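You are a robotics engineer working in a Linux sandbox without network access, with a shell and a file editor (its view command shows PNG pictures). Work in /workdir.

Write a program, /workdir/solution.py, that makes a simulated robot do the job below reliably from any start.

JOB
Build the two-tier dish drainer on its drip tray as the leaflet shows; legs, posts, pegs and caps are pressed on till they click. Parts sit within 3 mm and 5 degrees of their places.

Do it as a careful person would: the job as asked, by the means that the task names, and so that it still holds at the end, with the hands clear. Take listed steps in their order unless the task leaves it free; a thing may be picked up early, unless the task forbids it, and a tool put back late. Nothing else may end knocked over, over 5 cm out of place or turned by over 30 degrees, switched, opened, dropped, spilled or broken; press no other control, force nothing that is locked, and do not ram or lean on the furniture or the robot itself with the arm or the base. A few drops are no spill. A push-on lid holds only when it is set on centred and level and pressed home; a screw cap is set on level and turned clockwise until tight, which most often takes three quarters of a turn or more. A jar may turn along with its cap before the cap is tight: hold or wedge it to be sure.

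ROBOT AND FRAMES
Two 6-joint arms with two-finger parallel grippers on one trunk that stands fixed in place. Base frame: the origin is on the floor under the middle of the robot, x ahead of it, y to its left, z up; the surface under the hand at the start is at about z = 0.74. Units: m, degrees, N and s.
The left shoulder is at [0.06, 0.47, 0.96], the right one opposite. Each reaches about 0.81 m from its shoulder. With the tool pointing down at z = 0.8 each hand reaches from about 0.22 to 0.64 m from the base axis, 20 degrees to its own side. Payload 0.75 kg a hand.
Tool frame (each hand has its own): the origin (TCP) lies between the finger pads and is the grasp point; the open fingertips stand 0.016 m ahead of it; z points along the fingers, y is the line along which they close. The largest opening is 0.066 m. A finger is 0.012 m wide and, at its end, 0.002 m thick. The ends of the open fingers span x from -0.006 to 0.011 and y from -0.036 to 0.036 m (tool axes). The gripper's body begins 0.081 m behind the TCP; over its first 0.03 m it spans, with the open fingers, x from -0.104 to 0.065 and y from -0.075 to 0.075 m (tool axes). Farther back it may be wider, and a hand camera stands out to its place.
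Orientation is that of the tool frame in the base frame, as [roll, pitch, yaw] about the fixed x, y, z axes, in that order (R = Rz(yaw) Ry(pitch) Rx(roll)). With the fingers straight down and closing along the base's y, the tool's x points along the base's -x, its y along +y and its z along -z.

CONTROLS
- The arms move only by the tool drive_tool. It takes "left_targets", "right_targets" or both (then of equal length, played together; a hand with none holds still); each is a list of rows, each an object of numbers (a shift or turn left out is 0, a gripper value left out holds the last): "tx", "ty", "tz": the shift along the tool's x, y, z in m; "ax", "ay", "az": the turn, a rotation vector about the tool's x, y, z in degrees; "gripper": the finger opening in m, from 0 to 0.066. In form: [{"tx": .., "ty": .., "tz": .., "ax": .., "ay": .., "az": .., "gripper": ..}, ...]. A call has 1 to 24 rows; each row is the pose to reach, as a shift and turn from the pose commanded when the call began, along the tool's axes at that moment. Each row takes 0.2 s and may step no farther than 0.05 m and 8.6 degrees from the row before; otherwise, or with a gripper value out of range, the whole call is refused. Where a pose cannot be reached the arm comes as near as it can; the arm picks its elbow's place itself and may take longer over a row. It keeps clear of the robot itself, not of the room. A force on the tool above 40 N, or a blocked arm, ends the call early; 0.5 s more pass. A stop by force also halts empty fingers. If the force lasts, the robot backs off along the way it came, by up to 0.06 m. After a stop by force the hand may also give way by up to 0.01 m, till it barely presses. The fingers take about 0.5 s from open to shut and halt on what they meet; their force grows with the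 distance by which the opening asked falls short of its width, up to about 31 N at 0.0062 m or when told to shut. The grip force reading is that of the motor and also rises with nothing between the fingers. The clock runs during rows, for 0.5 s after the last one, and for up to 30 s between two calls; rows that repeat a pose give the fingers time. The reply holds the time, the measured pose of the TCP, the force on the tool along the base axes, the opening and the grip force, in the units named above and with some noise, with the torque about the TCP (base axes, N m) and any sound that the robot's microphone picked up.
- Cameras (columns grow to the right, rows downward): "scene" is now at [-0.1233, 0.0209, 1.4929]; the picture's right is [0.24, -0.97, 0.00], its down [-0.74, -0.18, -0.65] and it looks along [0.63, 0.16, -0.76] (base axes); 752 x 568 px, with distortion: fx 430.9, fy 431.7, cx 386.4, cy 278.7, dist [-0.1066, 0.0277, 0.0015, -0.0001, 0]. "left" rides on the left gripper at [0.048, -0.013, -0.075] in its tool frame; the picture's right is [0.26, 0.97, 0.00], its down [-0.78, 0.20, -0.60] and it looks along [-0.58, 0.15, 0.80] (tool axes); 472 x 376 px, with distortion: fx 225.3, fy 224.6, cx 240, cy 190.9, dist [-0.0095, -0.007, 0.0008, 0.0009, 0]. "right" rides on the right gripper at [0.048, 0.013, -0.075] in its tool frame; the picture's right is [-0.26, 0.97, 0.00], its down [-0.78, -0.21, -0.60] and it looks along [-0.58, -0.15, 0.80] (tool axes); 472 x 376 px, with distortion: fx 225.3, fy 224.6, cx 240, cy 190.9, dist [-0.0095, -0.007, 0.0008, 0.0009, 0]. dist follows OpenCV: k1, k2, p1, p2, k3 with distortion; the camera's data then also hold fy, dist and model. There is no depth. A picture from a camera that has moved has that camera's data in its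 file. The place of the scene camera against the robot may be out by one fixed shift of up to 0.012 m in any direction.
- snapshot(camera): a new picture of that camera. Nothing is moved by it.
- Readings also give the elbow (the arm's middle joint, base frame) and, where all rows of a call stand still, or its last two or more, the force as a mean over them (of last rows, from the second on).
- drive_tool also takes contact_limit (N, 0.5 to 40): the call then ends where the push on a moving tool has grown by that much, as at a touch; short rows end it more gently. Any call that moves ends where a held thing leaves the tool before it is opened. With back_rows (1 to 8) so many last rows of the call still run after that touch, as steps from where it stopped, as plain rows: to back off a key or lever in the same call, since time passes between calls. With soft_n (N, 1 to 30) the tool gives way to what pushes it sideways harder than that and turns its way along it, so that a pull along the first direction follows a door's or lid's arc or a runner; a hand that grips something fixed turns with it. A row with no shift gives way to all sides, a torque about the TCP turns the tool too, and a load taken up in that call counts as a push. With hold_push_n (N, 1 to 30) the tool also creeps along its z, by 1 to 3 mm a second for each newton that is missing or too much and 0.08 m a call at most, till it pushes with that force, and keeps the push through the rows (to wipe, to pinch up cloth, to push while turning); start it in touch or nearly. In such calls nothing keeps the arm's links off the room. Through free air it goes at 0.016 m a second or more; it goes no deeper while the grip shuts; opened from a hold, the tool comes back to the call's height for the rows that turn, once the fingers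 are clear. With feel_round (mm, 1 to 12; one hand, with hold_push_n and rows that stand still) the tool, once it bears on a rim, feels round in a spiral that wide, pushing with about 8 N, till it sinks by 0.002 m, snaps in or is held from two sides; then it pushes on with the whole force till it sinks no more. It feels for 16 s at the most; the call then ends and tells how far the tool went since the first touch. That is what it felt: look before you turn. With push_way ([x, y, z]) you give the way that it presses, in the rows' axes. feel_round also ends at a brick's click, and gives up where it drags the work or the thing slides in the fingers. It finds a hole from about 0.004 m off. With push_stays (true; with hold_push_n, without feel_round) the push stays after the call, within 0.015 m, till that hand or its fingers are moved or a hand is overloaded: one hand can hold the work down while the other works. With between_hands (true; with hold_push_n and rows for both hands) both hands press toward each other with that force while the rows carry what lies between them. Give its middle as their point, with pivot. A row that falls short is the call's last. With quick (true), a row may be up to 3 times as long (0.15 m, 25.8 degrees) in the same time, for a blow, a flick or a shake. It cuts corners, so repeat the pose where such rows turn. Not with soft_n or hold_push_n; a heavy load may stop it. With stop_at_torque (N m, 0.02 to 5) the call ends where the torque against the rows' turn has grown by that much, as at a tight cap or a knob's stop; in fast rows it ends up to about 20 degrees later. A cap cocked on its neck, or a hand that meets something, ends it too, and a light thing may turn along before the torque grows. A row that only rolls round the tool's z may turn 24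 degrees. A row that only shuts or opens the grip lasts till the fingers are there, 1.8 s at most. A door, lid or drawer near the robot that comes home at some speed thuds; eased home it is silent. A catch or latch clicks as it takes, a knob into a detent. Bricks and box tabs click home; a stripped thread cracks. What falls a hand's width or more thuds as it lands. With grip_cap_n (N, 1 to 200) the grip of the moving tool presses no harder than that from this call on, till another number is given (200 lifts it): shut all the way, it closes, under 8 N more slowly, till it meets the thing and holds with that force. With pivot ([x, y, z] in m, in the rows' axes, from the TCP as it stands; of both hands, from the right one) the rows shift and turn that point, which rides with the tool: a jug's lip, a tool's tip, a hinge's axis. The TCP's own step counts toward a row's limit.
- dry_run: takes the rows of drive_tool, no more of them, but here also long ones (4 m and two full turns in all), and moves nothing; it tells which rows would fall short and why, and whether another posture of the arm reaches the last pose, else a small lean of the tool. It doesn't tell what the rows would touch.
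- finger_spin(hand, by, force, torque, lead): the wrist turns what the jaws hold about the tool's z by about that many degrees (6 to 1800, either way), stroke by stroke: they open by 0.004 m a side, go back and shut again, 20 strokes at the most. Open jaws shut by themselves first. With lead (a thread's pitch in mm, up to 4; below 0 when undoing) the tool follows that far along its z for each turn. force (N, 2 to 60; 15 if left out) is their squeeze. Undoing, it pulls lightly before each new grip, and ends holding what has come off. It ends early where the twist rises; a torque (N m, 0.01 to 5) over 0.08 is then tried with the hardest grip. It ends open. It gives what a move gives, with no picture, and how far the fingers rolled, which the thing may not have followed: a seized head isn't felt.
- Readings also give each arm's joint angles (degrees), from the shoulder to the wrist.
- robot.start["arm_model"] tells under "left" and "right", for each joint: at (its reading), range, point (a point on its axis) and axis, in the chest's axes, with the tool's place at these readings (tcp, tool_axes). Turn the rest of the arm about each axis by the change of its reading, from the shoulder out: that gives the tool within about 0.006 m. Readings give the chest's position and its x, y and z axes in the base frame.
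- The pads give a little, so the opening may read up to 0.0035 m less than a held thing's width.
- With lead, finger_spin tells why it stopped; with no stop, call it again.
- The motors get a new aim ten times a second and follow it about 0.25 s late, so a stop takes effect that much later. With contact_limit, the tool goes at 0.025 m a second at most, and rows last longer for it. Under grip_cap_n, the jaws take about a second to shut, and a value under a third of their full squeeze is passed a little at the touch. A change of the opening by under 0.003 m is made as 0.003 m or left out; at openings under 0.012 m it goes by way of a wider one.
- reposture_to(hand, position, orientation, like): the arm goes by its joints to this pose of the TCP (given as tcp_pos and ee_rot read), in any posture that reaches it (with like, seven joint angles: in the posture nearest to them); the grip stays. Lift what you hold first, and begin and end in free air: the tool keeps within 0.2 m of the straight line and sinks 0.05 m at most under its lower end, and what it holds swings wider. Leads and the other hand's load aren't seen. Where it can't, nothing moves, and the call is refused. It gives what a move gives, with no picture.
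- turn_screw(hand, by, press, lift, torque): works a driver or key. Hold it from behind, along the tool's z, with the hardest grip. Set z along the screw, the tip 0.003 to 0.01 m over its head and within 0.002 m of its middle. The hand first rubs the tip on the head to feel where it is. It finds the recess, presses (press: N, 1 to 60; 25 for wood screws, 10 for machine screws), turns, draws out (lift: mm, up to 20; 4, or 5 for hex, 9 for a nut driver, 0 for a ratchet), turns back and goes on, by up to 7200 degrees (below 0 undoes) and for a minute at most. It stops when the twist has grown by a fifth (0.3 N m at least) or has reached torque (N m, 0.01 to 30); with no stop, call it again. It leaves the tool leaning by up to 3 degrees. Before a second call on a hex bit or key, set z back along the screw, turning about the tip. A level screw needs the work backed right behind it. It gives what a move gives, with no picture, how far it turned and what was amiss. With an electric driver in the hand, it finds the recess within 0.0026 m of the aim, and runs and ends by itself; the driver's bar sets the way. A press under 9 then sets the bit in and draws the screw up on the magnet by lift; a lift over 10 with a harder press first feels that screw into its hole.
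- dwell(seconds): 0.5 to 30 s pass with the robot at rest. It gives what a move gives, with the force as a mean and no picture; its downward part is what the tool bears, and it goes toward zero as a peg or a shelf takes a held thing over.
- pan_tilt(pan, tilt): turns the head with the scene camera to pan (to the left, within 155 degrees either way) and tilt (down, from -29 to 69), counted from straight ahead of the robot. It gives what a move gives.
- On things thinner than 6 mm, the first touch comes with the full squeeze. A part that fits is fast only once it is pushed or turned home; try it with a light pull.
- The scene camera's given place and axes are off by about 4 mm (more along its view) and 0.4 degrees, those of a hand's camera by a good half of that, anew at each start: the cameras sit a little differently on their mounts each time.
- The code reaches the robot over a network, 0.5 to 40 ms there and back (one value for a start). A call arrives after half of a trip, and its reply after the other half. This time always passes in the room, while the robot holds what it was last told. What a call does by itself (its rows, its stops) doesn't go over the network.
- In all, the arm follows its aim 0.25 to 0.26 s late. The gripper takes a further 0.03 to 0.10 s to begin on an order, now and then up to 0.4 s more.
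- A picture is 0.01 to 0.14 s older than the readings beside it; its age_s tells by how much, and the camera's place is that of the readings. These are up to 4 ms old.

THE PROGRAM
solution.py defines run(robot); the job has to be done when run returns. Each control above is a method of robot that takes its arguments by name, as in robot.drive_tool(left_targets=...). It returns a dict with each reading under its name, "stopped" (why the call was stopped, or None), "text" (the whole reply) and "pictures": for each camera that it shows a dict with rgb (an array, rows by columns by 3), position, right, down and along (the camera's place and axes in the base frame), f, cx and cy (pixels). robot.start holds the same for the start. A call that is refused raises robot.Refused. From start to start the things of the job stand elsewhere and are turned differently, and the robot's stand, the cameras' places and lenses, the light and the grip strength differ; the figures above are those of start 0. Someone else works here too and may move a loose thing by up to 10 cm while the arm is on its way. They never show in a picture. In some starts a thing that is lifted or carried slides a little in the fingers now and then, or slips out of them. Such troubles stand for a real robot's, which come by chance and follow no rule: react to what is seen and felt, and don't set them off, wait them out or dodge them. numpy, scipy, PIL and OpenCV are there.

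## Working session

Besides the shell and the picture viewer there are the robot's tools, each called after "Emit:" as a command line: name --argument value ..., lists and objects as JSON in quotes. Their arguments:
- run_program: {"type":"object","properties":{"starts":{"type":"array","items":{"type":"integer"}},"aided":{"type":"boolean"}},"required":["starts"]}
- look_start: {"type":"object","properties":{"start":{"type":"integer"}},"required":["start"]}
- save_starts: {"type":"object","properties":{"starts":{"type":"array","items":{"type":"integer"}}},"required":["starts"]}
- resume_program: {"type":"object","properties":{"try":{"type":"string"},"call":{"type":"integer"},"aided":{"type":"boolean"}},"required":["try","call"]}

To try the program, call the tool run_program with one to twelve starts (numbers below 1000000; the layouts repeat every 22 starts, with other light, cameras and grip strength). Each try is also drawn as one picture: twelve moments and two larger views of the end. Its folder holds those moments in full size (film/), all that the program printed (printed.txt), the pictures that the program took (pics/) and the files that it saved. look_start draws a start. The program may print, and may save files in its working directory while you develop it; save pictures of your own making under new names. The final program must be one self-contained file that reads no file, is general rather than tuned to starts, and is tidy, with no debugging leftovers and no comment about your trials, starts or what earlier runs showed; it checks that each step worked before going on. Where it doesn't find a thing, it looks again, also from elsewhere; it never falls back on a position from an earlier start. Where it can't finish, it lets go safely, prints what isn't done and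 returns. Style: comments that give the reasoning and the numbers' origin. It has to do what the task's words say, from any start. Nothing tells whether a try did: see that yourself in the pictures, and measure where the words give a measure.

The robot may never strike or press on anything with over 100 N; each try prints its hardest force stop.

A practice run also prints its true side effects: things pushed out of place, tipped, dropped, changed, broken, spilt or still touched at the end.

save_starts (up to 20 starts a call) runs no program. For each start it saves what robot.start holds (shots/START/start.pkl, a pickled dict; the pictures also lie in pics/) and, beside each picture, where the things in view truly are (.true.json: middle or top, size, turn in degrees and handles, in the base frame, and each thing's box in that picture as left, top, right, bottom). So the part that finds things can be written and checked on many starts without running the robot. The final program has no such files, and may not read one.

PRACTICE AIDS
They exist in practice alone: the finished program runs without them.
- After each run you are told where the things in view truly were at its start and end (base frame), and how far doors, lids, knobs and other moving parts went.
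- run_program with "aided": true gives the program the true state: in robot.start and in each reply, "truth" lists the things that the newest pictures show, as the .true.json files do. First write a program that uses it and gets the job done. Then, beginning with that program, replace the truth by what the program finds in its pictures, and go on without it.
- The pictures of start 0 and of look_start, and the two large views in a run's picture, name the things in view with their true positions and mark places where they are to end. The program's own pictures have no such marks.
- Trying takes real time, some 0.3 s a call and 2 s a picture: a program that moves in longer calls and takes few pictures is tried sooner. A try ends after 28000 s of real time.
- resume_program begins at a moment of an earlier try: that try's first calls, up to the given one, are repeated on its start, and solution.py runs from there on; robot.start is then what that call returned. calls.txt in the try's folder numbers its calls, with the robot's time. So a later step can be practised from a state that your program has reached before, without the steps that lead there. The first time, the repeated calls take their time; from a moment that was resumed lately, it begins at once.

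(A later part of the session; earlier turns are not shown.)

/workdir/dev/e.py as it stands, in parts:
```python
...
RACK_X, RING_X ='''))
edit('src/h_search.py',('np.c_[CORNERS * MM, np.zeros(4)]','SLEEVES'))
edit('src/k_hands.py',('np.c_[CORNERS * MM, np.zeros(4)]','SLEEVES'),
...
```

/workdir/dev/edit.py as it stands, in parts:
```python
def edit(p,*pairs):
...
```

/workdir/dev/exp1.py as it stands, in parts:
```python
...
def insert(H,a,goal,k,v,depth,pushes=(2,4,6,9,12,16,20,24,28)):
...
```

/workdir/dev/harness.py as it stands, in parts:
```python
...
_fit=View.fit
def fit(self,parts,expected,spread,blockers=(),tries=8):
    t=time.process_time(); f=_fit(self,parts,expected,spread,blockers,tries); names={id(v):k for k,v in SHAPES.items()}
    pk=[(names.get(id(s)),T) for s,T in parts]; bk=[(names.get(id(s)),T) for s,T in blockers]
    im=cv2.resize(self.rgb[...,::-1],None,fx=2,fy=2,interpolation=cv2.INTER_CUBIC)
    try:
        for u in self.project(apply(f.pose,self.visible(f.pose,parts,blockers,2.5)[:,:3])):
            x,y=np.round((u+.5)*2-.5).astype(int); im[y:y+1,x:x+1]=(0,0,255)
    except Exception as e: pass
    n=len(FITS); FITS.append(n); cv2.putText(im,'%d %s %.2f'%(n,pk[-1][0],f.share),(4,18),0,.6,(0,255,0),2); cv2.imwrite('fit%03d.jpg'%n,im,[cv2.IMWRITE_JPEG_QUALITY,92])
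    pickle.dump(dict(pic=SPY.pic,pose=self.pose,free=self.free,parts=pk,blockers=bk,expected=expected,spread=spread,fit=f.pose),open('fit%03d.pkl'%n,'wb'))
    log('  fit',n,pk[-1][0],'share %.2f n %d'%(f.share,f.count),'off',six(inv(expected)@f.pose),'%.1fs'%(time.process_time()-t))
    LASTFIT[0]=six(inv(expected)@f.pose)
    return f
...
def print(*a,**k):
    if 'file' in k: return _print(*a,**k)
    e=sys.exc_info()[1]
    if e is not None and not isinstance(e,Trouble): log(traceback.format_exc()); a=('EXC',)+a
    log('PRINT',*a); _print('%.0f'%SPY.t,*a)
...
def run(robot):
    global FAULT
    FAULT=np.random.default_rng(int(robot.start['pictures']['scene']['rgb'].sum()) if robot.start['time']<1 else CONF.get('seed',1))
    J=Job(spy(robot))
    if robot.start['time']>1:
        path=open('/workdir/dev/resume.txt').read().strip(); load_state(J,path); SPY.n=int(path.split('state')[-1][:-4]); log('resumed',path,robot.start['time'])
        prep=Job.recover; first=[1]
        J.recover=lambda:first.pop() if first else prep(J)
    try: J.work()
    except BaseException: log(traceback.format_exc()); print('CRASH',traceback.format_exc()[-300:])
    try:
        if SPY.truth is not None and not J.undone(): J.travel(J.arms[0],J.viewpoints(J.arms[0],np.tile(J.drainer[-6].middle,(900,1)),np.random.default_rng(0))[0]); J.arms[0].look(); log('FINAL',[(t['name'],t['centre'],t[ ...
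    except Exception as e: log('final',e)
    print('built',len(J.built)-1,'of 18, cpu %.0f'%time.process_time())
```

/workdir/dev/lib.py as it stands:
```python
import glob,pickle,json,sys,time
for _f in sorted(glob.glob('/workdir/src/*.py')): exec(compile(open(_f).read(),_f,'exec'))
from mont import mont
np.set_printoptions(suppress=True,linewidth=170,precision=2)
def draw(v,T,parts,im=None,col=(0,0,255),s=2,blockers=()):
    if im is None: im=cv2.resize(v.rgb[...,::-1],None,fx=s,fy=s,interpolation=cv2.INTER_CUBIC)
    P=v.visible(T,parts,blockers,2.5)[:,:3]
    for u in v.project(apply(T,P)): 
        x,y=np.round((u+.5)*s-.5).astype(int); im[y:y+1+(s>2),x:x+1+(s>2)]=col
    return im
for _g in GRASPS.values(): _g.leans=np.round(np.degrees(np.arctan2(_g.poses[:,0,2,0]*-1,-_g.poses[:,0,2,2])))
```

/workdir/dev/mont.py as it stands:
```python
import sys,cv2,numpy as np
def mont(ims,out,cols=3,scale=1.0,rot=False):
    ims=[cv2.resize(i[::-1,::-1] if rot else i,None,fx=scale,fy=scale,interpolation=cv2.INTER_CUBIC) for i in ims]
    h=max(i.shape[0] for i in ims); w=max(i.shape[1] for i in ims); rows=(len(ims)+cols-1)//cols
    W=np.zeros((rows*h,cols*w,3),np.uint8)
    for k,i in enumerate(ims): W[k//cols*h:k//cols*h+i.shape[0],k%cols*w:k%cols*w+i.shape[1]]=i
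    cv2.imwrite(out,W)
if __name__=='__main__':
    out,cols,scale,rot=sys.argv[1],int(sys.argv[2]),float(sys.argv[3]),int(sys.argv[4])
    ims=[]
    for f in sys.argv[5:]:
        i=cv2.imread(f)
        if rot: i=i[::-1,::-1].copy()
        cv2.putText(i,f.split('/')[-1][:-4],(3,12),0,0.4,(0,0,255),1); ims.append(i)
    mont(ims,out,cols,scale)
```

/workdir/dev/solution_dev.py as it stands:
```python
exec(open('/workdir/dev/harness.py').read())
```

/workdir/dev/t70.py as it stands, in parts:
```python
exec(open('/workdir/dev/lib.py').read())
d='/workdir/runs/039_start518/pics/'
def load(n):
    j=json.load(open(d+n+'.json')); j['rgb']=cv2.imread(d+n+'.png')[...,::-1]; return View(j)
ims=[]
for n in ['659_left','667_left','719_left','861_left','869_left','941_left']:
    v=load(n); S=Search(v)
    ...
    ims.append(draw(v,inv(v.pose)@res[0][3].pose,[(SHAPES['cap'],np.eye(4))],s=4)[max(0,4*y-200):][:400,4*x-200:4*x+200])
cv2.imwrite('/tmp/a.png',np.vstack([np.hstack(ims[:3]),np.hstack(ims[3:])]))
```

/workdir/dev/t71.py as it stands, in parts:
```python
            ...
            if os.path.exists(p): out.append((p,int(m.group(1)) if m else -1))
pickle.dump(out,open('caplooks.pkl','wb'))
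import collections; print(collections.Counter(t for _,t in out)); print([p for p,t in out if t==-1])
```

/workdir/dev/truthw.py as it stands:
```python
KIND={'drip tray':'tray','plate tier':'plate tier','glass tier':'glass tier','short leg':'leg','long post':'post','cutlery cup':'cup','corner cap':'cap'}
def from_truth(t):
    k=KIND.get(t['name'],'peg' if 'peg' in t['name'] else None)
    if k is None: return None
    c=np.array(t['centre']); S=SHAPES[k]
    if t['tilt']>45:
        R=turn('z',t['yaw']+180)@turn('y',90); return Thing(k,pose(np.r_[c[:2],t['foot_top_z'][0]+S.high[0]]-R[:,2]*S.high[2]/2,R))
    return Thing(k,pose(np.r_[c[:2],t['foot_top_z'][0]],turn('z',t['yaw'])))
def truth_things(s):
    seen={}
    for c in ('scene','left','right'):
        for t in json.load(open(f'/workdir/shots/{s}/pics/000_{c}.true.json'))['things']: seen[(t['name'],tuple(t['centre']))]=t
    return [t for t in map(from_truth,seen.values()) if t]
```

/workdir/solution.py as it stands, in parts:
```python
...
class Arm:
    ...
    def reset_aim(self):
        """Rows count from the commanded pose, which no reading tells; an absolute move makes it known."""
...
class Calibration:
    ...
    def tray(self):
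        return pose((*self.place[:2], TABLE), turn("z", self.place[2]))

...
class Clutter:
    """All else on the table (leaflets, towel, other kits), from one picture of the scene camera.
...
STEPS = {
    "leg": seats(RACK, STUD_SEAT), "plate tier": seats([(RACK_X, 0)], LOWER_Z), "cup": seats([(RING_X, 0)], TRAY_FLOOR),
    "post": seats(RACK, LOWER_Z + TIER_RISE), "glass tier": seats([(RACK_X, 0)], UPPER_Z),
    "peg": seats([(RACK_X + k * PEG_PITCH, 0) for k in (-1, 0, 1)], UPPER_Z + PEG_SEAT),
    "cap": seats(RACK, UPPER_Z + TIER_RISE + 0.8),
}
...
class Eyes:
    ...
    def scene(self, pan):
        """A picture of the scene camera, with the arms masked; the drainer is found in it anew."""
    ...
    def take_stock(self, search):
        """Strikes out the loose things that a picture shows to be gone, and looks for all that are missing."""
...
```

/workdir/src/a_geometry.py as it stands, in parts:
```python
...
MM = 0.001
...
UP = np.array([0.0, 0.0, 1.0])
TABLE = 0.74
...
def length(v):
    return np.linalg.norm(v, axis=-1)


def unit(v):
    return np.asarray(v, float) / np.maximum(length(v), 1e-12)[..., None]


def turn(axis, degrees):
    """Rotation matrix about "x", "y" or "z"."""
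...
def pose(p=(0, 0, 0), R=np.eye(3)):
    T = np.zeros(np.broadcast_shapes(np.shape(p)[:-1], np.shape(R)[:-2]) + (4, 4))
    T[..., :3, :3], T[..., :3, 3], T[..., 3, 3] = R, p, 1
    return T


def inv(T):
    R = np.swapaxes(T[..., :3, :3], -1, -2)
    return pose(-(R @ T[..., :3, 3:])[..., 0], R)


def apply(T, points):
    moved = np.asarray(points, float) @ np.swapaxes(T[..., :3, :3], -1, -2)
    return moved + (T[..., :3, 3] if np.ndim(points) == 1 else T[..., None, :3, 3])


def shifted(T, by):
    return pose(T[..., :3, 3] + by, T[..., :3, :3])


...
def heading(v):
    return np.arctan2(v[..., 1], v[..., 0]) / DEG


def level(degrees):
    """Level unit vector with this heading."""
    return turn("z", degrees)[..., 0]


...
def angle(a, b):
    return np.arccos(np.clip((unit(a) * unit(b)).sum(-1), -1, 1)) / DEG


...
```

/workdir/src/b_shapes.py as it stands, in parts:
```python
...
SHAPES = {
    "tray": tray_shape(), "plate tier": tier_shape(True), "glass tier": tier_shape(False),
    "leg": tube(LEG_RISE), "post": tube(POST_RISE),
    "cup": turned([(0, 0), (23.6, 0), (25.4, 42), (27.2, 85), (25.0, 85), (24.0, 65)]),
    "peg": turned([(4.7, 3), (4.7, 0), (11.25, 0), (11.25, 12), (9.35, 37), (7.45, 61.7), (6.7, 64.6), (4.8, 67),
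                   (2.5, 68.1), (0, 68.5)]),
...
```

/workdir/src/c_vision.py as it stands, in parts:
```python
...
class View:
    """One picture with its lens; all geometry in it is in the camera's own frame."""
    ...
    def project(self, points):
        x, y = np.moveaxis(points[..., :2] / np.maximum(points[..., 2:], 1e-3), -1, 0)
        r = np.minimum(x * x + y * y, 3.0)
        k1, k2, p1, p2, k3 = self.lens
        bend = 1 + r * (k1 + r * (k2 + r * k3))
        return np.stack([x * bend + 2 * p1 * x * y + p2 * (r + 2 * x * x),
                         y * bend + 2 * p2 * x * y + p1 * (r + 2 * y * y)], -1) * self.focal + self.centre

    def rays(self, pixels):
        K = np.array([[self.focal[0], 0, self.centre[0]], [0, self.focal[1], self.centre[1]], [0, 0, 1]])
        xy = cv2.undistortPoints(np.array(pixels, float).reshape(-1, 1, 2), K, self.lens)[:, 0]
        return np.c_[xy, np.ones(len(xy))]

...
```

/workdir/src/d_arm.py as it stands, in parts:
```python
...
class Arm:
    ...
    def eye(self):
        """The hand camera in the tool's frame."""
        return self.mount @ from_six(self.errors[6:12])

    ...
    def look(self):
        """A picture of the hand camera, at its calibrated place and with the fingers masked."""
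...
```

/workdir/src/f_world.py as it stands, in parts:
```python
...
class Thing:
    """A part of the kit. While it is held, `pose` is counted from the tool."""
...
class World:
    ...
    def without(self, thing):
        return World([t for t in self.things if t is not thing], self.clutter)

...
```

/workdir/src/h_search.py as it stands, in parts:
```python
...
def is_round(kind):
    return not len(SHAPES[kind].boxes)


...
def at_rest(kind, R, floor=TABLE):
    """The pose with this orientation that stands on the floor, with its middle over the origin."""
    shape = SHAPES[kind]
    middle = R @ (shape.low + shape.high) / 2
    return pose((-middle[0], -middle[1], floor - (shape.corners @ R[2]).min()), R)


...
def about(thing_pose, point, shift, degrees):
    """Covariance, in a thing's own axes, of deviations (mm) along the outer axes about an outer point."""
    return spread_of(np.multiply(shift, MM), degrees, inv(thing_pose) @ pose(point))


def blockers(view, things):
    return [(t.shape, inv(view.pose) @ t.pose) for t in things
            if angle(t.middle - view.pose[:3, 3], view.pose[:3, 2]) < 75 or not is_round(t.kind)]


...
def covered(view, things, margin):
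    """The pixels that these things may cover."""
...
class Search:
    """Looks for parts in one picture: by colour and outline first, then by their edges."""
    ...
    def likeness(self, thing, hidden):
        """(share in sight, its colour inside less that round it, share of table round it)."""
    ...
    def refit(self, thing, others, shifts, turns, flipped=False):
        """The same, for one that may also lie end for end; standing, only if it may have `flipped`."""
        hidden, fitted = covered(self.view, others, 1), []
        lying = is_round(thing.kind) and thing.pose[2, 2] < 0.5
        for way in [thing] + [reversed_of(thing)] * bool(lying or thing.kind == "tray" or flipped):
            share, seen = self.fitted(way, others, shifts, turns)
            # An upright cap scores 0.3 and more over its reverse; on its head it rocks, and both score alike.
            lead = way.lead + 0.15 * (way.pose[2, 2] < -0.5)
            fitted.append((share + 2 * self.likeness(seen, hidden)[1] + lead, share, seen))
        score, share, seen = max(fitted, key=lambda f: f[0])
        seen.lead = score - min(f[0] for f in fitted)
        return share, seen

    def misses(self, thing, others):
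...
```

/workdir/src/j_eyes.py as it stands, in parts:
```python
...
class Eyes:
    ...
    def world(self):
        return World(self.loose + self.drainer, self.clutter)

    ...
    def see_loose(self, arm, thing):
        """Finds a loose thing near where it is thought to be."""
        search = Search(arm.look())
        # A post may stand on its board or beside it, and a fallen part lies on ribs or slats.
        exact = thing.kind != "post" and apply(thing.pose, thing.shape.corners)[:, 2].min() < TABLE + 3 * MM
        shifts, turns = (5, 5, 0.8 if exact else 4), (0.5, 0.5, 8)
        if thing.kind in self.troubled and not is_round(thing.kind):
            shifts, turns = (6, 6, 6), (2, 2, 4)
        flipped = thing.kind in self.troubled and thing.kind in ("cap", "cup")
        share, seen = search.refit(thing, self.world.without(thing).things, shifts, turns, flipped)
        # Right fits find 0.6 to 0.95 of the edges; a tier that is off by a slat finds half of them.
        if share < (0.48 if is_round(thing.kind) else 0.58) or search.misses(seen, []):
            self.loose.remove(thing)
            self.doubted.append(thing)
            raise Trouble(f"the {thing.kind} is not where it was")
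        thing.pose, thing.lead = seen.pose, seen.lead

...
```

```bash
cd /workdir/dev && cat > t72.py <<'E'
exec(open('/workdir/dev/lib.py').read())
L=pickle.load(open('caplooks.pkl','rb'))
rng=np.random.default_rng(0)
sel=[x for x in L if x[1]!=0]+[x for x in L if x[1]==0][::6]
cases=[]
for p,t in sel:
    d=pickle.load(open(p,'rb')); v=View(d['pic']); v.pose=d['pose']; v.free=d['free']
    cases.append((p[14:],t,v,Thing('cap',v.pose@d['expected']),[Thing(k,v.pose@T) for k,T in d['blockers']]))
d='/workdir/runs/039_start518/pics/'
for n in ['659_left','667_left','719_left','861_left','869_left','941_left']:
    j=json.load(open(d+n+'.json')); j['rgb']=cv2.imread(d+n+'.png')[...,::-1]; v=View(j); S=Search(v)
    p=cv2.GaussianBlur(S.paint['cap'],(0,0),10); y,x=np.unravel_index(p.argmax(),p.shape)
    ray=unit(v.rays([x,y])[0]@v.pose[:3,:3].T); true=np.array([.37,.054,.753])
    mid=v.pose[:3,3]+ray*length(true-v.pose[:3,3]); v.pose=shifted(v.pose,true-mid)
    cases.append((n,121,v,Thing('cap',pose((.372,.052,TABLE))),[]))
out=[]; ims=[]
for name,t,v,thing,others in cases:
    S=Search(v); hidden=covered(v,others,1); t0=time.time(); res=[]
    floor=apply(thing.pose,thing.shape.corners)[:,2].min()
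    for tilt in (0,180,90,121):
        for yaw in range(0,360,30 if tilt%180 else 360):
            way=Thing('cap',shifted(at_rest('cap',turn('z',yaw)@turn('y',tilt),floor),thing.middle*(1,1,0)))
            fit=v.fit([(way.shape,np.eye(4))],inv(v.pose)@way.pose,about(way.pose,way.middle,(5,5,1.5),(3,3,12)),blockers(v,others))
            s=Thing('cap',v.pose@fit.pose)
            res.append((tilt,yaw,fit.share,fit.count,S.likeness(s,hidden)[1],angle(s.pose[:3,2],UP),heading(s.pose[:3,2]),s))
    least=min(r[3] for r in res)
    sc=lambda r:(r[2]-0.4)*r[3]/least+r[4]
    best={k:max((r for r in res if r[0]==k),key=sc) for k in (0,180,90,121)}
    b=max(res,key=sc)
    print(name,t,'->',b[0],'OK ' if b[0]==t else 'BAD',' | '.join('%d: %.2f sh %.2f n %d col %.2f t%.0f h%.0f'%(k,sc(r),r[2],r[3],r[4],r[5],r[6]) for k,r in best.items()),'%.1fs'%(time.time()-t0))
    out.append((name,t,[r[:7] for r in res]))
    if t!=0 or b[0]!=t:
        x,y=v.project(apply(inv(v.pose),b[7].middle)).astype(int)
        im=draw(v,inv(v.pose)@b[7].pose,[(SHAPES['cap'],np.eye(4))],s=3)[max(0,3*y-130):,max(0,3*x-130):][:260,:260].copy(); cv2.putText(im,'%d>%d'%(t,b[0]),(3,15),0,.6,(0,255,255),2); ims.append(im)
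pickle.dump(out,open('/tmp/capres.pkl','wb')); mont(ims,'/tmp/a.png',6)
E
python t72.py > /tmp/o.txt; grep -c OK /tmp/o.txt; grep -v " 0 -> 0" /tmp/o.txt;  grep " 0 -> 0" /tmp/o.txt | head -8
```

```text
57
025_start105/fit362.pkl 180 -> 180 OK  0: 0.96 sh 0.62 n 82 col 0.73 t1 h-115 | 180: 1.31 sh 0.69 n 153 col 0.75 t179 h-48 | 90: 1.19 sh 0.63 n 156 col 0.73 t88 h16 | 121: 0.99 sh 0.65 n 90 col 0.70 t120 h115 2.1s
025_start105/fit363.pkl 180 -> 180 OK  0: 0.89 sh 0.66 n 83 col 0.63 t1 h107 | 180: 1.10 sh 0.65 n 155 col 0.64 t178 h165 | 90: 1.01 sh 0.61 n 163 col 0.60 t88 h-123 | 121: 0.75 sh 0.60 n 95 col 0.52 t118 h137 2.0s
026_start199/fit359.pkl -1 -> 90 BAD 0: -0.40 sh 0.17 n 68 col -0.01 t0 h-177 | 180: -0.60 sh 0.16 n 89 col -0.06 t178 h-46 | 90: 0.16 sh 0.47 n 114 col -0.04 t87 h3 | 121: -0.26 sh 0.38 n 101 col -0.22 t114 h87 1.9s
026_start199/fit433.pkl 180 -> 180 OK  0: 1.34 sh 0.76 n 98 col 0.81 t2 h-121 | 180: 1.65 sh 0.84 n 126 col 0.82 t178 h-64 | 90: 1.23 sh 0.69 n 132 col 0.65 t89 h10 | 121: 1.21 sh 0.70 n 123 col 0.67 t123 h-66 2.0s
026_start199/fit437.pkl 180 -> 180 OK  0: 0.90 sh 0.63 n 78 col 0.65 t7 h176 | 180: 1.22 sh 0.66 n 156 col 0.67 t179 h-9 | 90: 1.09 sh 0.66 n 155 col 0.54 t88 h-150 | 121: 0.88 sh 0.51 n 163 col 0.62 t107 h-162 2.2s
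026_start199/fit439.pkl 180 -> 180 OK  0: 0.83 sh 0.58 n 80 col 0.64 t6 h60 | 180: 1.17 sh 0.65 n 160 col 0.65 t179 h-58 | 90: 0.98 sh 0.64 n 166 col 0.45 t87 h20 | 121: 0.88 sh 0.62 n 89 col 0.63 t127 h116 2.2s
026_start199/fit444.pkl 90 -> 90 OK  0: 1.14 sh 0.75 n 76 col 0.76 t4 h10 | 180: 0.90 sh 0.48 n 144 col 0.73 t178 h-100 | 90: 1.29 sh 0.87 n 75 col 0.79 t87 h93 | 121: 1.18 sh 0.60 n 150 col 0.75 t108 h3 1.9s
026_start213/fit414.pkl 180 -> 180 OK  0: 1.27 sh 0.82 n 79 col 0.66 t2 h-12 | 180: 1.55 sh 0.88 n 103 col 0.65 t179 h-46 | 90: 1.12 sh 0.73 n 110 col 0.46 t85 h-45 | 121: 0.94 sh 0.57 n 102 col 0.62 t123 h19 2.1s
026_start213/fit418.pkl 180 -> 180 OK  0: 0.89 sh 0.68 n 79 col 0.60 t2 h109 | 180: 1.15 sh 0.67 n 152 col 0.60 t178 h150 | 90: 1.04 sh 0.65 n 161 col 0.52 t89 h33 | 121: 0.84 sh 0.64 n 85 col 0.57 t122 h139 2.1s
026_start213/fit423.pkl 90 -> 90 OK  0: 1.02 sh 0.53 n 75 col 0.74 t2 h-155 | 180: 0.99 sh 0.50 n 93 col 0.74 t172 h134 | 90: 1.86 sh 0.81 n 95 col 0.76 t87 h-57 | 121: 1.34 sh 0.62 n 101 col 0.71 t112 h-60 2.0s
034_start409/fit017.pkl -1 -> 121 BAD 0: -0.22 sh 0.21 n 77 col 0.00 t1 h-17 | 180: -0.35 sh 0.22 n 123 col 0.00 t176 h-72 | 90: -0.14 sh 0.29 n 78 col 0.00 t91 h-92 | 121: -0.10 sh 0.30 n 66 col 0.00 t122 h-168 2.0s
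038_start504/fit279.pkl -1 -> 121 BAD 0: -0.18 sh 0.25 n 70 col 0.00 t5 h-12 | 180: -0.46 sh 0.20 n 131 col 0.00 t180 h80 | 90: 0.06 sh 0.43 n 141 col 0.00 t94 h0 | 121: 0.13 sh 0.45 n 141 col 0.00 t116 h131 1.9s
038_start510/fit017.pkl 0 -> 90 BAD 0: 1.24 sh 0.87 n 73 col 0.74 t2 h-163 | 180: 0.97 sh 0.52 n 147 col 0.71 t176 h-131 | 90: 1.31 sh 0.67 n 156 col 0.70 t90 h-63 | 121: 1.03 sh 0.68 n 78 col 0.71 t113 h-156 1.9s
659_left 121 -> 121 OK  0: 0.67 sh 0.54 n 84 col 0.52 t5 h164 | 180: 0.32 sh 0.31 n 148 col 0.50 t176 h-39 | 90: 1.00 sh 0.66 n 83 col 0.72 t94 h-133 | 121: 1.32 sh 0.69 n 149 col 0.77 t121 h-51 1.8s
667_left 121 -> 121 OK  0: 1.18 sh 0.69 n 86 col 0.80 t8 h77 | 180: 0.86 sh 0.41 n 115 col 0.84 t174 h110 | 90: 1.23 sh 0.64 n 106 col 0.84 t86 h-39 | 121: 1.52 sh 0.71 n 124 col 0.91 t117 h-51 1.7s
719_left 121 -> 121 OK  0: 0.52 sh 0.46 n 79 col 0.46 t5 h106 | 180: 0.56 sh 0.35 n 151 col 0.66 t174 h176 | 90: 1.02 sh 0.65 n 81 col 0.76 t85 h-119 | 121: 1.49 sh 0.76 n 149 col 0.79 t122 h-51 1.8s
861_left 121 -> 121 OK  0: 0.65 sh 0.51 n 83 col 0.54 t3 h167 | 180: 0.47 sh 0.36 n 156 col 0.54 t175 h2 | 90: 1.02 sh 0.68 n 83 col 0.73 t92 h-135 | 121: 1.33 sh 0.70 n 147 col 0.78 t121 h-51 1.8s
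869_left 121 -> 121 OK  0: 1.17 sh 0.69 n 82 col 0.81 t7 h40 | 180: 0.69 sh 0.37 n 98 col 0.74 t178 h-35 | 90: 1.33 sh 0.71 n 118 col 0.77 t82 h-140 | 121: 1.48 sh 0.71 n 123 col 0.91 t118 h-50 1.8s
941_left 121 -> 121 OK  0: 0.85 sh 0.47 n 82 col 0.76 t4 h-50 | 180: 0.48 sh 0.32 n 154 col 0.66 t175 h-71 | 90: 1.05 sh 0.67 n 82 col 0.74 t89 h-135 | 121: 1.45 sh 0.73 n 147 col 0.78 t122 h-50 1.9s
022_start67/fit224.pkl 0 -> 0 OK  0: 1.23 sh 0.83 n 74 col 0.77 t2 h104 | 180: 0.82 sh 0.44 n 136 col 0.75 t178 h137 | 90: 1.05 sh 0.71 n 75 col 0.73 t88 h51 | 121: 0.81 sh 0.44 n 136 col 0.74 t120 h-115 2.0s
022_start68/fit267.pkl 0 -> 0 OK  0: 1.29 sh 0.91 n 64 col 0.78 t1 h13 | 180: 1.25 sh 0.65 n 126 col 0.77 t179 h18 | 90: 1.02 sh 0.52 n 140 col 0.75 t88 h-71 | 121: 0.94 sh 0.53 n 131 col 0.68 t130 h161 2.2s
022_start69/fit262.pkl 0 -> 0 OK  0: 1.22 sh 0.88 n 71 col 0.70 t4 h104 | 180: 0.82 sh 0.47 n 129 col 0.68 t174 h-70 | 90: 1.14 sh 0.81 n 73 col 0.68 t91 h130 | 121: 0.78 sh 0.47 n 116 col 0.66 t126 h-61 2.2s
022_start74/fit291.pkl 0 -> 0 OK  0: 1.62 sh 0.94 n 94 col 0.82 t0 h174 | 180: 1.39 sh 0.70 n 120 col 0.81 t178 h65 | 90: 1.10 sh 0.57 n 116 col 0.79 t87 h-21 | 121: 0.98 sh 0.51 n 128 col 0.77 t115 h76 2.2s
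024_start101/fit241.pkl 0 -> 0 OK  0: 1.41 sh 0.95 n 65 col 0.87 t0 h-164 | 180: 1.24 sh 0.61 n 123 col 0.85 t179 h-72 | 90: 1.11 sh 0.61 n 132 col 0.69 t88 h-37 | 121: 1.01 sh 0.53 n 140 col 0.73 t118 h112 2.1s
024_start88/fit255.pkl 0 -> 0 OK  0: 1.33 sh 0.93 n 63 col 0.80 t1 h132 | 180: 1.25 sh 0.64 n 122 col 0.79 t179 h147 | 90: 1.04 sh 0.53 n 138 col 0.76 t90 h11 | 121: 1.03 sh 0.55 n 121 col 0.75 t132 h-59 2.2s
024_start93/fit231.pkl 0 -> 0 OK  0: 1.23 sh 0.89 n 64 col 0.74 t1 h135 | 180: 1.17 sh 0.63 n 122 col 0.73 t176 h-129 | 90: 0.94 sh 0.63 n 73 col 0.68 t88 h-123 | 121: 0.77 sh 0.51 n 132 col 0.55 t116 h-162 2.2s
025_start105/fit332.pkl 0 -> 0 OK  0: 1.28 sh 0.86 n 67 col 0.82 t1 h134 | 180: 1.09 sh 0.55 n 125 col 0.80 t177 h-42 | 90: 1.04 sh 0.66 n 73 col 0.76 t86 h-69 | 121: 1.07 sh 0.56 n 128 col 0.77 t127 h104 2.1s
```

View /tmp/a.png

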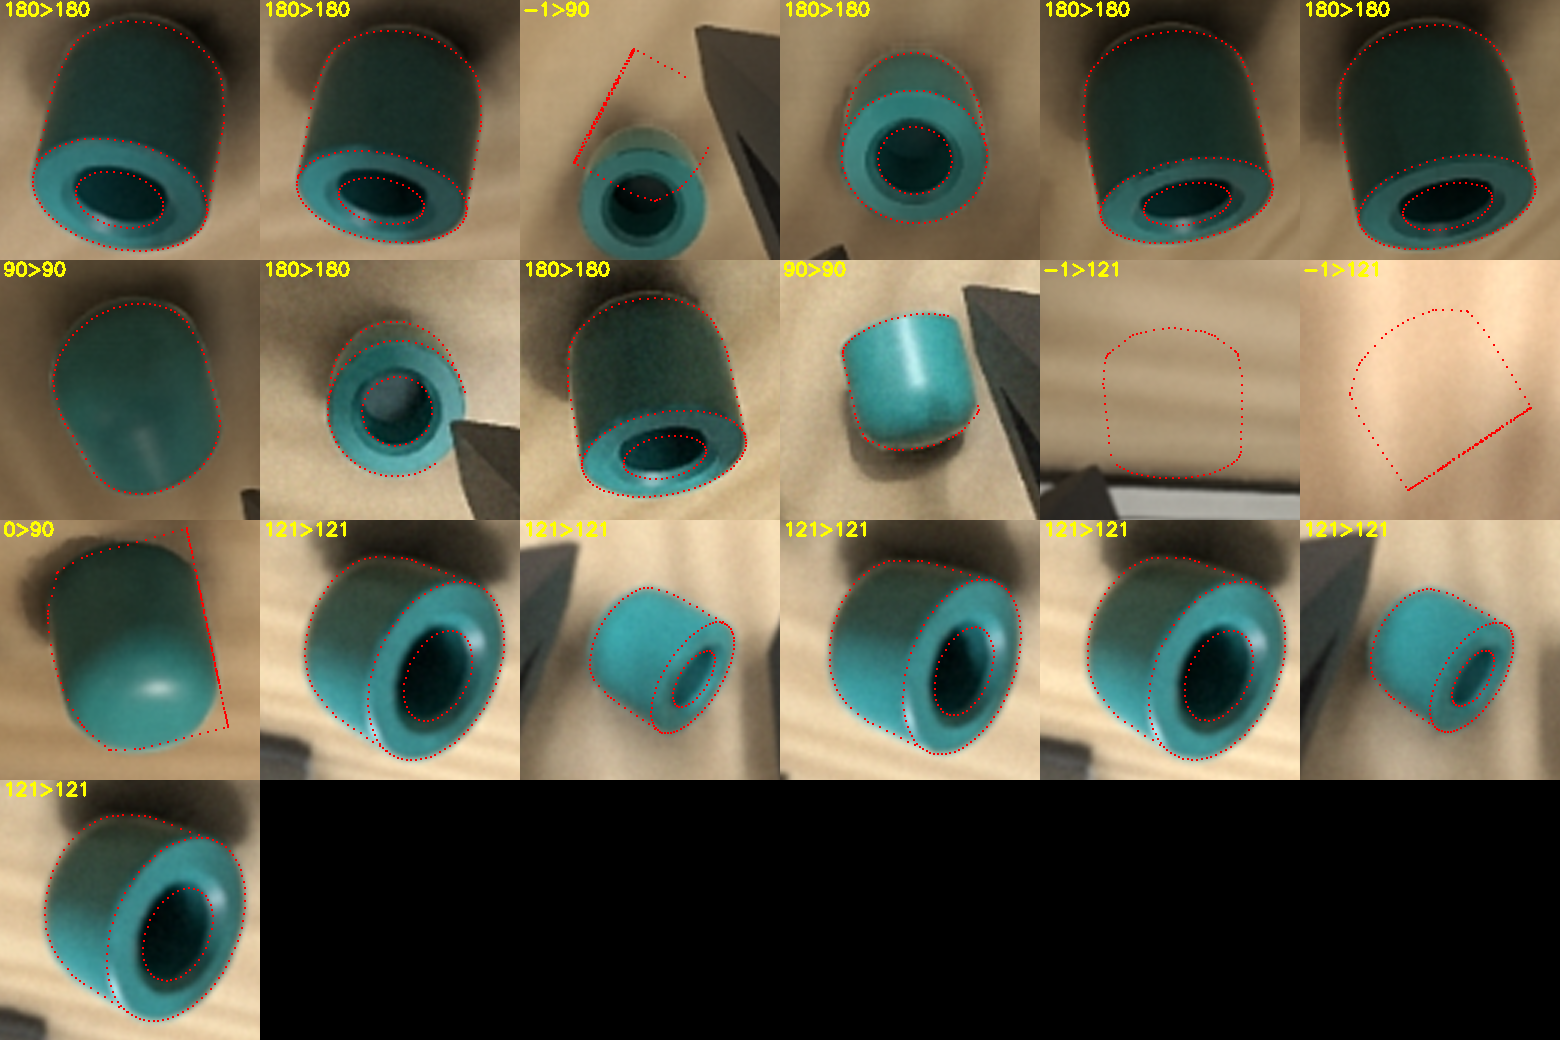

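```bash
cd /workdir/dev && python - <<'E'
s=open('t72.py').read()
s=s.replace("[::6]","[int(sys.argv[1])::4]").replace("(0,180,90,121):","(0,180,90,120,150):").replace("(3,3,12)","(4,4,12)")
s=s.replace("heading(s.pose[:3,2]),s))","heading(s.pose[:3,2]),s,unit(s.pose[:3,3]-v.pose[:3,3])@s.pose[:3,2]))")
s=s[:s.index("    least=")]+"    out.append((name,t,[r[:7]+r[8:] for r in res]))\npickle.dump(out,open('/tmp/capres%s.pkl'%sys.argv[1],'wb'))\n"
open('t73.py','w').write(s)
E
export OMP_NUM_THREADS=1; (python t73.py 0 & python t73.py 2; wait); cat > t74.py <<'E'
import pickle,numpy as np
R={n:(t,r) for k in (0,2) for n,t,r in pickle.load(open('/tmp/capres%d.pkl'%k,'rb')) if t>=0}
ramp=lambda x,a,b:np.clip((x-a)/(b-a),0,1)
for base in (0.35,0.4,0.45,0.5):
  for w in (0.5,1):
    for c in (1,2):
      for up in (0,0.08):
        m=[]
        for n,(t,res) in R.items():
            sc=lambda r:(r[2]-base)*(1+w*ramp(r[7],0.05,0.3))+c*r[4]+up*(r[0]==0)
            good=lambda r:abs(r[5]-t)<12
            m.append((max(sc(r) for r in res if good(r))-max(sc(r) for r in res if not good(r)),t))
        m=np.array(m); print(base,w,c,up,'bad upright',(m[m[:,1]==0,0]<0).sum(),'of',(m[:,1]==0).sum(),'min %.2f'%m[m[:,1]==0,0].min(),'others',np.sort(m[m[:,1]>0,0])[:5].round(2))
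E
python t74.py
```

```text
0.35 0.5 1 0 bad upright 1 of 128 min -0.00 others [0.05 0.07 0.07 0.13 0.15]
0.35 0.5 1 0.08 bad upright 0 of 128 min 0.08 others [0.05 0.07 0.07 0.07 0.07]
0.35 0.5 2 0 bad upright 1 of 128 min -0.06 others [-0.    0.07  0.08  0.13  0.17]
0.35 0.5 2 0.08 bad upright 0 of 128 min 0.02 others [-0.    0.07  0.08  0.08  0.09]
0.35 1 1 0 bad upright 16 of 128 min -0.22 others [0.06 0.09 0.11 0.15 0.18]
0.35 1 1 0.08 bad upright 6 of 128 min -0.14 others [0.06 0.07 0.09 0.11 0.18]
0.35 1 2 0 bad upright 14 of 128 min -0.21 others [0.04 0.08 0.1  0.17 0.17]
0.35 1 2 0.08 bad upright 6 of 128 min -0.13 others [0.04 0.08 0.09 0.1  0.17]
0.4 0.5 1 0 bad upright 0 of 128 min 0.00 others [0.05 0.07 0.07 0.13 0.13]
0.4 0.5 1 0.08 bad upright 0 of 128 min 0.08 others [0.05 0.05 0.05 0.07 0.07]
0.4 0.5 2 0 bad upright 1 of 128 min -0.04 others [-0.    0.07  0.08  0.13  0.15]
0.4 0.5 2 0.08 bad upright 0 of 128 min 0.04 others [-0.    0.06  0.07  0.07  0.08]
0.4 1 1 0 bad upright 7 of 128 min -0.17 others [0.06 0.09 0.11 0.15 0.18]
0.4 1 1 0.08 bad upright 4 of 128 min -0.09 others [0.06 0.07 0.09 0.11 0.17]
0.4 1 2 0 bad upright 6 of 128 min -0.16 others [0.04 0.08 0.1  0.17 0.17]
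0.4 1 2 0.08 bad upright 2 of 128 min -0.08 others [0.04 0.08 0.09 0.1  0.17]
0.45 0.5 1 0 bad upright 0 of 128 min 0.00 others [0.05 0.07 0.07 0.1  0.11]
0.45 0.5 1 0.08 bad upright 0 of 128 min 0.08 others [0.02 0.03 0.05 0.06 0.07]
0.45 0.5 2 0 bad upright 1 of 128 min -0.01 others [-0.    0.07  0.08  0.11  0.12]
0.45 0.5 2 0.08 bad upright 0 of 128 min 0.07 others [-0.    0.03  0.04  0.07  0.08]
0.45 1 1 0 bad upright 6 of 128 min -0.12 others [0.06 0.09 0.11 0.15 0.18]
0.45 1 1 0.08 bad upright 1 of 128 min -0.04 others [0.06 0.07 0.09 0.11 0.12]
0.45 1 2 0 bad upright 5 of 128 min -0.11 others [0.04 0.08 0.1  0.17 0.17]
0.45 1 2 0.08 bad upright 2 of 128 min -0.03 others [0.04 0.08 0.09 0.1  0.14]
0.5 0.5 1 0 bad upright 0 of 128 min 0.00 others [0.05 0.07 0.07 0.08 0.08]
0.5 0.5 1 0.08 bad upright 0 of 128 min 0.08 others [-0.    0.    0.03  0.04  0.07]
0.5 0.5 2 0 bad upright 1 of 128 min -0.00 others [-0.    0.07  0.08  0.09  0.1 ]
0.5 0.5 2 0.08 bad upright 0 of 128 min 0.08 others [-0.    0.01  0.02  0.06  0.06]
0.5 1 1 0 bad upright 2 of 128 min -0.07 others [0.06 0.09 0.11 0.15 0.15]
0.5 1 1 0.08 bad upright 0 of 128 min 0.01 others [0.06 0.07 0.07 0.09 0.09]
0.5 1 2 0 bad upright 2 of 128 min -0.06 others [0.04 0.08 0.1  0.17 0.17]
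0.5 1 2 0.08 bad upright 0 of 128 min 0.02 others [0.04 0.08 0.09 0.09 0.09]
```

```bash
cd /workdir/dev && python - <<'E'
s=open('t73.py').read()
s=s.replace("@s.pose[:3,2]))","@s.pose[:3,2],[np.median(ndimage.map_coordinates(v.rgb[...,1].astype(float),v.project(apply(inv(v.pose)@s.pose,r*MM*level(np.arange(0,360,30)))).T[::-1],order=1)) for r in (3,4.5,10)]))")
open('t73.py','w').write(s)
E
export OMP_NUM_THREADS=1; (python t73.py 0 & python t73.py 2; wait); cat > t74.py <<'E'
import pickle,numpy as np
R={n:(t,r) for k in (0,2) for n,t,r in pickle.load(open('/tmp/capres%d.pkl'%k,'rb')) if t>=0}
ramp=lambda x,a,b:np.clip((x-a)/(b-a),0,1)
for n,(t,res) in R.items():
    if t>0:
        r=max((r for r in res if abs(r[5]-t)<12),key=lambda r:r[2]+r[4]); print(n,t,'facing %.2f'%r[7],np.round(r[8]))
for i in (0,1):
  for k in (0.2,0.3,0.45):
    for c in (1,1.5):
      for zero in (0.3,0.5):
        m=[]
        for n,(t,res) in R.items():
            sc=lambda r:r[2]+c*r[4]+k*ramp(r[7],0.05,0.3)*(ramp(r[8][i]/(r[8][2]+1),1,0.7)-zero)
            good=lambda r:abs(r[5]-t)<12
            m.append((max(sc(r) for r in res if good(r))-max(sc(r) for r in res if not good(r)),t))
        m=np.array(m); print(i,k,c,zero,'upright',np.sort(m[m[:,1]==0,0])[:4].round(2),'others',np.sort(m[m[:,1]>0,0])[:6].round(2))
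E
python t74.py
```

```text
025_start105/fit362.pkl 180 facing 0.54 [ 35.  42. 114.]
025_start105/fit363.pkl 180 facing 0.54 [24. 31. 88.]
026_start199/fit433.pkl 180 facing 0.88 [ 29.  32. 115.]
026_start199/fit437.pkl 180 facing 0.42 [28. 36. 91.]
026_start199/fit439.pkl 180 facing 0.44 [14. 18. 80.]
026_start199/fit444.pkl 90 facing -0.78 [75. 75. 80.]
026_start213/fit414.pkl 180 facing 0.94 [ 45.  44. 143.]
026_start213/fit418.pkl 180 facing 0.57 [ 31.  43. 110.]
026_start213/fit423.pkl 90 facing -0.29 [202. 184. 158.]
659_left 121 facing 0.69 [ 23.  28. 134.]
667_left 121 facing 0.44 [ 82.  86. 135.]
719_left 121 facing 0.62 [ 22.  27. 137.]
861_left 121 facing 0.69 [ 23.  30. 140.]
869_left 121 facing 0.44 [ 63.  67. 116.]
941_left 121 facing 0.70 [ 23.  26. 134.]
0 0.2 1 0.3 upright [0.   0.01 0.05 0.05] others [0.02 0.04 0.05 0.09 0.15 0.15]
0 0.2 1 0.5 upright [0.   0.01 0.05 0.05] others [0.02 0.04 0.05 0.09 0.11 0.15]
0 0.2 1.5 0.3 upright [0.01 0.02 0.05 0.06] others [-0.02  0.05  0.06  0.09  0.16  0.16]
0 0.2 1.5 0.5 upright [0.01 0.02 0.05 0.06] others [-0.02  0.05  0.06  0.09  0.12  0.16]
0 0.3 1 0.3 upright [0.   0.01 0.05 0.05] others [0.02 0.04 0.05 0.09 0.15 0.22]
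0 0.3 1 0.5 upright [0.   0.01 0.05 0.05] others [0.02 0.04 0.05 0.09 0.15 0.16]
0 0.3 1.5 0.3 upright [0.01 0.02 0.05 0.06] others [-0.02  0.05  0.06  0.09  0.16  0.21]
0 0.3 1.5 0.5 upright [0.01 0.02 0.05 0.06] others [-0.02  0.05  0.06  0.09  0.16  0.17]
0 0.45 1 0.3 upright [0.   0.01 0.05 0.05] others [0.02 0.04 0.05 0.09 0.15 0.22]
0 0.45 1 0.5 upright [0.   0.01 0.05 0.05] others [0.02 0.04 0.05 0.09 0.15 0.22]
0 0.45 1.5 0.3 upright [0.01 0.02 0.05 0.06] others [-0.02  0.05  0.06  0.09  0.16  0.21]
0 0.45 1.5 0.5 upright [0.01 0.02 0.05 0.06] others [-0.02  0.05  0.06  0.09  0.16  0.21]
1 0.2 1 0.3 upright [0.   0.01 0.05 0.05] others [0.02 0.04 0.05 0.09 0.15 0.15]
1 0.2 1 0.5 upright [0.   0.01 0.05 0.05] others [0.02 0.04 0.05 0.09 0.11 0.15]
1 0.2 1.5 0.3 upright [0.01 0.02 0.05 0.06] others [-0.02  0.05  0.06  0.09  0.16  0.16]
1 0.2 1.5 0.5 upright [0.01 0.02 0.05 0.06] others [-0.02  0.05  0.06  0.09  0.12  0.16]
1 0.3 1 0.3 upright [0.   0.01 0.05 0.05] others [0.02 0.04 0.05 0.09 0.15 0.22]
1 0.3 1 0.5 upright [0.   0.01 0.05 0.05] others [0.02 0.04 0.05 0.09 0.15 0.16]
1 0.3 1.5 0.3 upright [0.01 0.02 0.05 0.06] others [-0.02  0.05  0.06  0.09  0.16  0.21]
1 0.3 1.5 0.5 upright [0.01 0.02 0.05 0.06] others [-0.02  0.05  0.06  0.09  0.16  0.17]
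1 0.45 1 0.3 upright [0.   0.01 0.05 0.05] others [0.02 0.04 0.05 0.09 0.15 0.22]
1 0.45 1 0.5 upright [0.   0.01 0.05 0.05] others [0.02 0.04 0.05 0.09 0.15 0.22]
1 0.45 1.5 0.3 upright [0.01 0.02 0.05 0.06] others [-0.02  0.05  0.06  0.09  0.16  0.21]
1 0.45 1.5 0.5 upright [0.01 0.02 0.05 0.06] others [-0.02  0.05  0.06  0.09  0.16  0.21]
```

```bash
cd /workdir && cat dev/edit.py | head -20; python - <<'E'
def sub(f,a,b):
    s=open(f).read(); assert s.count(a)==1,(f,a,s.count(a)); open(f,'w').write(s.replace(a,b))
sub('src/h_search.py','''            # An upright cap scores 0.3 and more over its reverse; on its head it rocks, and both score alike.
            lead = way.lead + 0.15 * (way.pose[2, 2] < -0.5)
            fitted.append((share + 2 * self.likeness(seen, hidden)[1] + lead, share, seen))
        score, share, seen = max(fitted, key=lambda f: f[0])
        seen.lead = score - min(f[0] for f in fitted)
        return share, seen
''','''            fitted.append((share + 2 * self.likeness(seen, hidden)[1] + way.lead, share, seen))
        score, share, seen = max(fitted, key=lambda f: f[0])
        seen.lead = score - min(f[0] for f in fitted)
        return share, seen

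    def hole(self, cap):
        """How well a cap's hole shows where it should (-0.5 to 0.5); it is 0.2 to 0.6 as bright as its rim."""
        T = inv(self.view.pose) @ cap.pose
        rings = (self.view.project(apply(T, radius * MM * level(np.arange(0, 360, 30)))) for radius in (4, 10))
        inner, rim = (np.median(ndimage.map_coordinates(self.view.rgb[..., 1], ring.T[::-1], order=1)) for ring in rings)
        facing = unit(T[:3, 3]) @ T[:3, 2]
        return ramp(facing, 0.05, 0.3) * (ramp(inner / (rim + 1), 1, 0.7) - 0.5)

    def refit_cap(self, cap, others, shifts):
        """(share, thing) for a cap that may have fallen. From afar it looks alike however it rests.

        It can rest on its foot, its side, and anywhere on its dome. Of the two attitudes that have
        the same outline, only one shows the hole.
        """
        hidden, floor = covered(self.view, others, 1), apply(cap.pose, cap.shape.corners)[:, 2].min()
        fitted = []
        for tilt in (0, 90, 120, 150, 180):
            for R in turn("z", np.arange(0, 360, 30) if tilt % 180 else [0]) @ turn("y", tilt):
                way = Thing("cap", shifted(at_rest("cap", R, floor), cap.middle * (1, 1, 0)))
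                share, seen = self.fitted(way, others, shifts, (4, 4, 12))
                usual = 0.06 * (tilt == 0)
                fitted.append((share + self.likeness(seen, hidden)[1] + 0.3 * self.hole(seen) + usual, share, seen))
        return max(fitted, key=lambda f: f[0])[1:]
''')
sub('src/j_eyes.py','''        search = Search(arm.look())
        # A post may stand''','''        search, others = Search(arm.look()), self.world.without(thing).things
        # A post may stand''')
sub('src/j_eyes.py','''        if thing.kind in self.troubled and not is_round(thing.kind):
            shifts, turns = (6, 6, 6), (2, 2, 4)
        flipped = thing.kind in self.troubled and thing.kind in ("cap", "cup")
        share, seen = search.refit(thing, self.world.without(thing).things, shifts, turns, flipped)
''','''        fallen = thing.kind in self.troubled
        if fallen and not is_round(thing.kind):
            shifts, turns = (6, 6, 6), (2, 2, 4)
        if fallen and thing.kind == "cap":
            share, seen = search.refit_cap(thing, others, shifts)
        else:
            share, seen = search.refit(thing, others, shifts, turns, flipped=fallen and thing.kind == "cup")
''')
E
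grep -n "flipped\|lead" src/*.py; grep -n "" runs/039_start518/calls.txt | sed -n '600,640p' | cut -c1-60 | tr '\n' ';'; cat src/e_calibration.py | sed -n 1,40p
```

```text
def edit(p,*pairs):
    p='/workdir/'+p; s=open(p).read()
    for a,b in pairs:
        if isinstance(a,tuple):
            i=s.index(a[0]); j=s.index(a[1],i) if a[1] else len(s); s=s[:i]+b+s[j:]
        else:
            assert a in s,(p,a); s=s.replace(a,b)
    open(p,'w').write(s)
src/f_world.py:14:    def __init__(self, kind, T, lead=0.0):
src/f_world.py:16:        self.lead = lead   # the evidence so far that it lies this way round, and not end for end
src/h_search.py:183:    def refit(self, thing, others, shifts, turns, flipped=False):
src/h_search.py:184:        """The same, for one that may also lie end for end; standing, only if it may have `flipped`."""
src/h_search.py:187:        for way in [thing] + [reversed_of(thing)] * bool(lying or thing.kind == "tray" or flipped):
src/h_search.py:189:            fitted.append((share + 2 * self.likeness(seen, hidden)[1] + way.lead, share, seen))
src/h_search.py:191:        seen.lead = score - min(f[0] for f in fitted)
src/j_eyes.py:226:            share, seen = search.refit(thing, others, shifts, turns, flipped=fallen and thing.kind == "cup")
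src/j_eyes.py:232:        thing.pose, thing.lead = seen.pose, seen.lead
src/k_hands.py:116:        self.loose.append(Thing(arm.load.kind, shifted(T, (arm.tool[:3, 3] - tool[:3, 3]) * (1, 1, 0)), lead=0.4))
600:600 1055.6 s drive_tool;601:601 1057.5 s drive_tool;602:602 1058.5 s drive_tool;603:603 1060.4 s drive_tool;604:604 1060.4 s snapshot;605:605 1063.2 s drive_tool;606:606 1063.9 s reposture_to;607:607 1064.8 s drive_tool;608:608 1066.8 s drive_tool;609:609 1072.1 s drive_tool;610:610 1072.2 s snapshot;611:611 1072.6 s snapshot;612:612 1080.5 s drive_tool;613:613 1081.4 s drive_tool;614:614 1081.4 s snapshot;615:615 1083.6 s drive_tool;616:616 1088.9 s drive_tool;617:617 1089.7 s drive_tool;618:618 1089.7 s snapshot;619:619 1090.1 s snapshot;620:620 1098.3 s drive_tool;621:621 1099.0 s drive_tool;622:622 1099.0 s snapshot;623:623 1101.2 s drive_tool;624:624 1106.1 s drive_tool;625:625 1106.2 s snapshot;626:626 1107.9 s pan_tilt;627:627 1108.0 s snapshot;628:628 1110.0 s pan_tilt;629:629 1110.1 s snapshot;630:630 1111.9 s pan_tilt;631:631 1111.9 s snapshot;632:632 1113.2 s drive_tool;633:633 1113.2 s snapshot;634:634 1114.7 s drive_tool;635:635 1114.7 s snapshot;636:636 1120.3 s drive_tool;637:637 1120.3 s snapshot;638:638 1122.3 s drive_tool;639:639 1122.3 s snapshot;640:640 1126.7 s drive_tool;# ---------------------------------------------------------------- calibration

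VIEWS = 7   # so many pictures of the tray bring an arm's errors down to about 1 mm and 0.2 degrees


class Calibration:
    """A Kalman filter on all that the readings get wrong, fed with pictures of the tray.

    The tray is large, rigid and within reach of both arms, so it serves as the target that ties
    both hand cameras and the scene camera together. The deviations are those the robot's
    description gives; most of the hands' 2 to 6 degrees are constant offsets of the joints.
    """

    def __init__(self, arms):
        arm = np.r_[2, 1, 1, 3, 2, 2, [2.5 * MM] * 3, [0.3 * DEG] * 3, 6 * MM, 5 * MM, 3 * MM]
        head = np.r_[4 * MM, 4 * MM, 6 * MM, [0.4 * DEG] * 3, [6 * MM] * 3]
        self.sizes = np.r_[arm, arm, head, 0.03, 0.03, 5]
        self.values, self.spread = np.zeros(len(self.sizes)), np.diag(self.sizes ** 2)
        arms[0].errors, arms[1].errors, self.head, self.place = np.split(self.values, [15, 30, 39])
        arms[0].views = arms[1].views = 0

    @property
    def tray(self):
        return pose((*self.place[:2], TABLE), turn("z", self.place[2]))

    def loosen_tray(self, shift, degrees):
        self.spread[-3:, -3:] += np.diag([shift, shift, degrees]) ** 2

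    def scene_camera(self, given):
        return shifted(given @ from_six(self.head[:6]), self.head[6:])

    def slope(self, function):
        """A pose that depends on the unknowns, and how it moves (in its own axes) with each of them."""
        T, moved = function(), []
        for i, size in enumerate(self.sizes):
            self.values[i] += 1e-3 * size
            moved.append(function())
            self.values[i] -= 1e-3 * size
        return T, to_six(inv(T) @ np.array(moved)).T / (1e-3 * self.sizes)
```

```bash
cd /workdir && python - <<'E'
import sys; sys.path.insert(0,'dev')
from edit import edit
edit('dev/harness.py',('''    if robot.start['time']>1:
        path=''','''    if robot.start['time']>1 and open('/workdir/dev/resume.txt').read().startswith('fresh'):
        x,y,yaw,ox,oy=map(float,open('/workdir/dev/resume.txt').read().split()[1:]); J.calibration.place[:]=x,y,yaw
        J.built=[Thing('tray',np.eye(4))]+[Thing(k,s) for k in STEPS for s in STEPS[k] if not (k=='cap' and length((J.calibration.tray@s)[:2,3]-(ox,oy))<0.02)]
        for a in J.arms: a.reset_aim()
        S=Search(J.scene(0)); J.take_stock(S); J.clutter=Clutter(S,J.loose+J.drainer); J.troubled.add('cap')
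    elif robot.start['time']>1:
        path='''))
E
echo "fresh 0.537 -0.128 -90 0.602 0.017" > dev/resume.txt; cp dev/solution_dev.py solution.py; cat dev/lg.sh
```

```text
#!/bin/bash
# lg.sh run t0 t1 [pattern] [max]
awk -v a=$2 -v b=$3 '$2>=a && $2<=b' /workdir/runs/$1/log.txt | grep -v "   fit \|STATE" | grep -E "${4:-.}" | cut -c1-190 | head -${5:-40}
```

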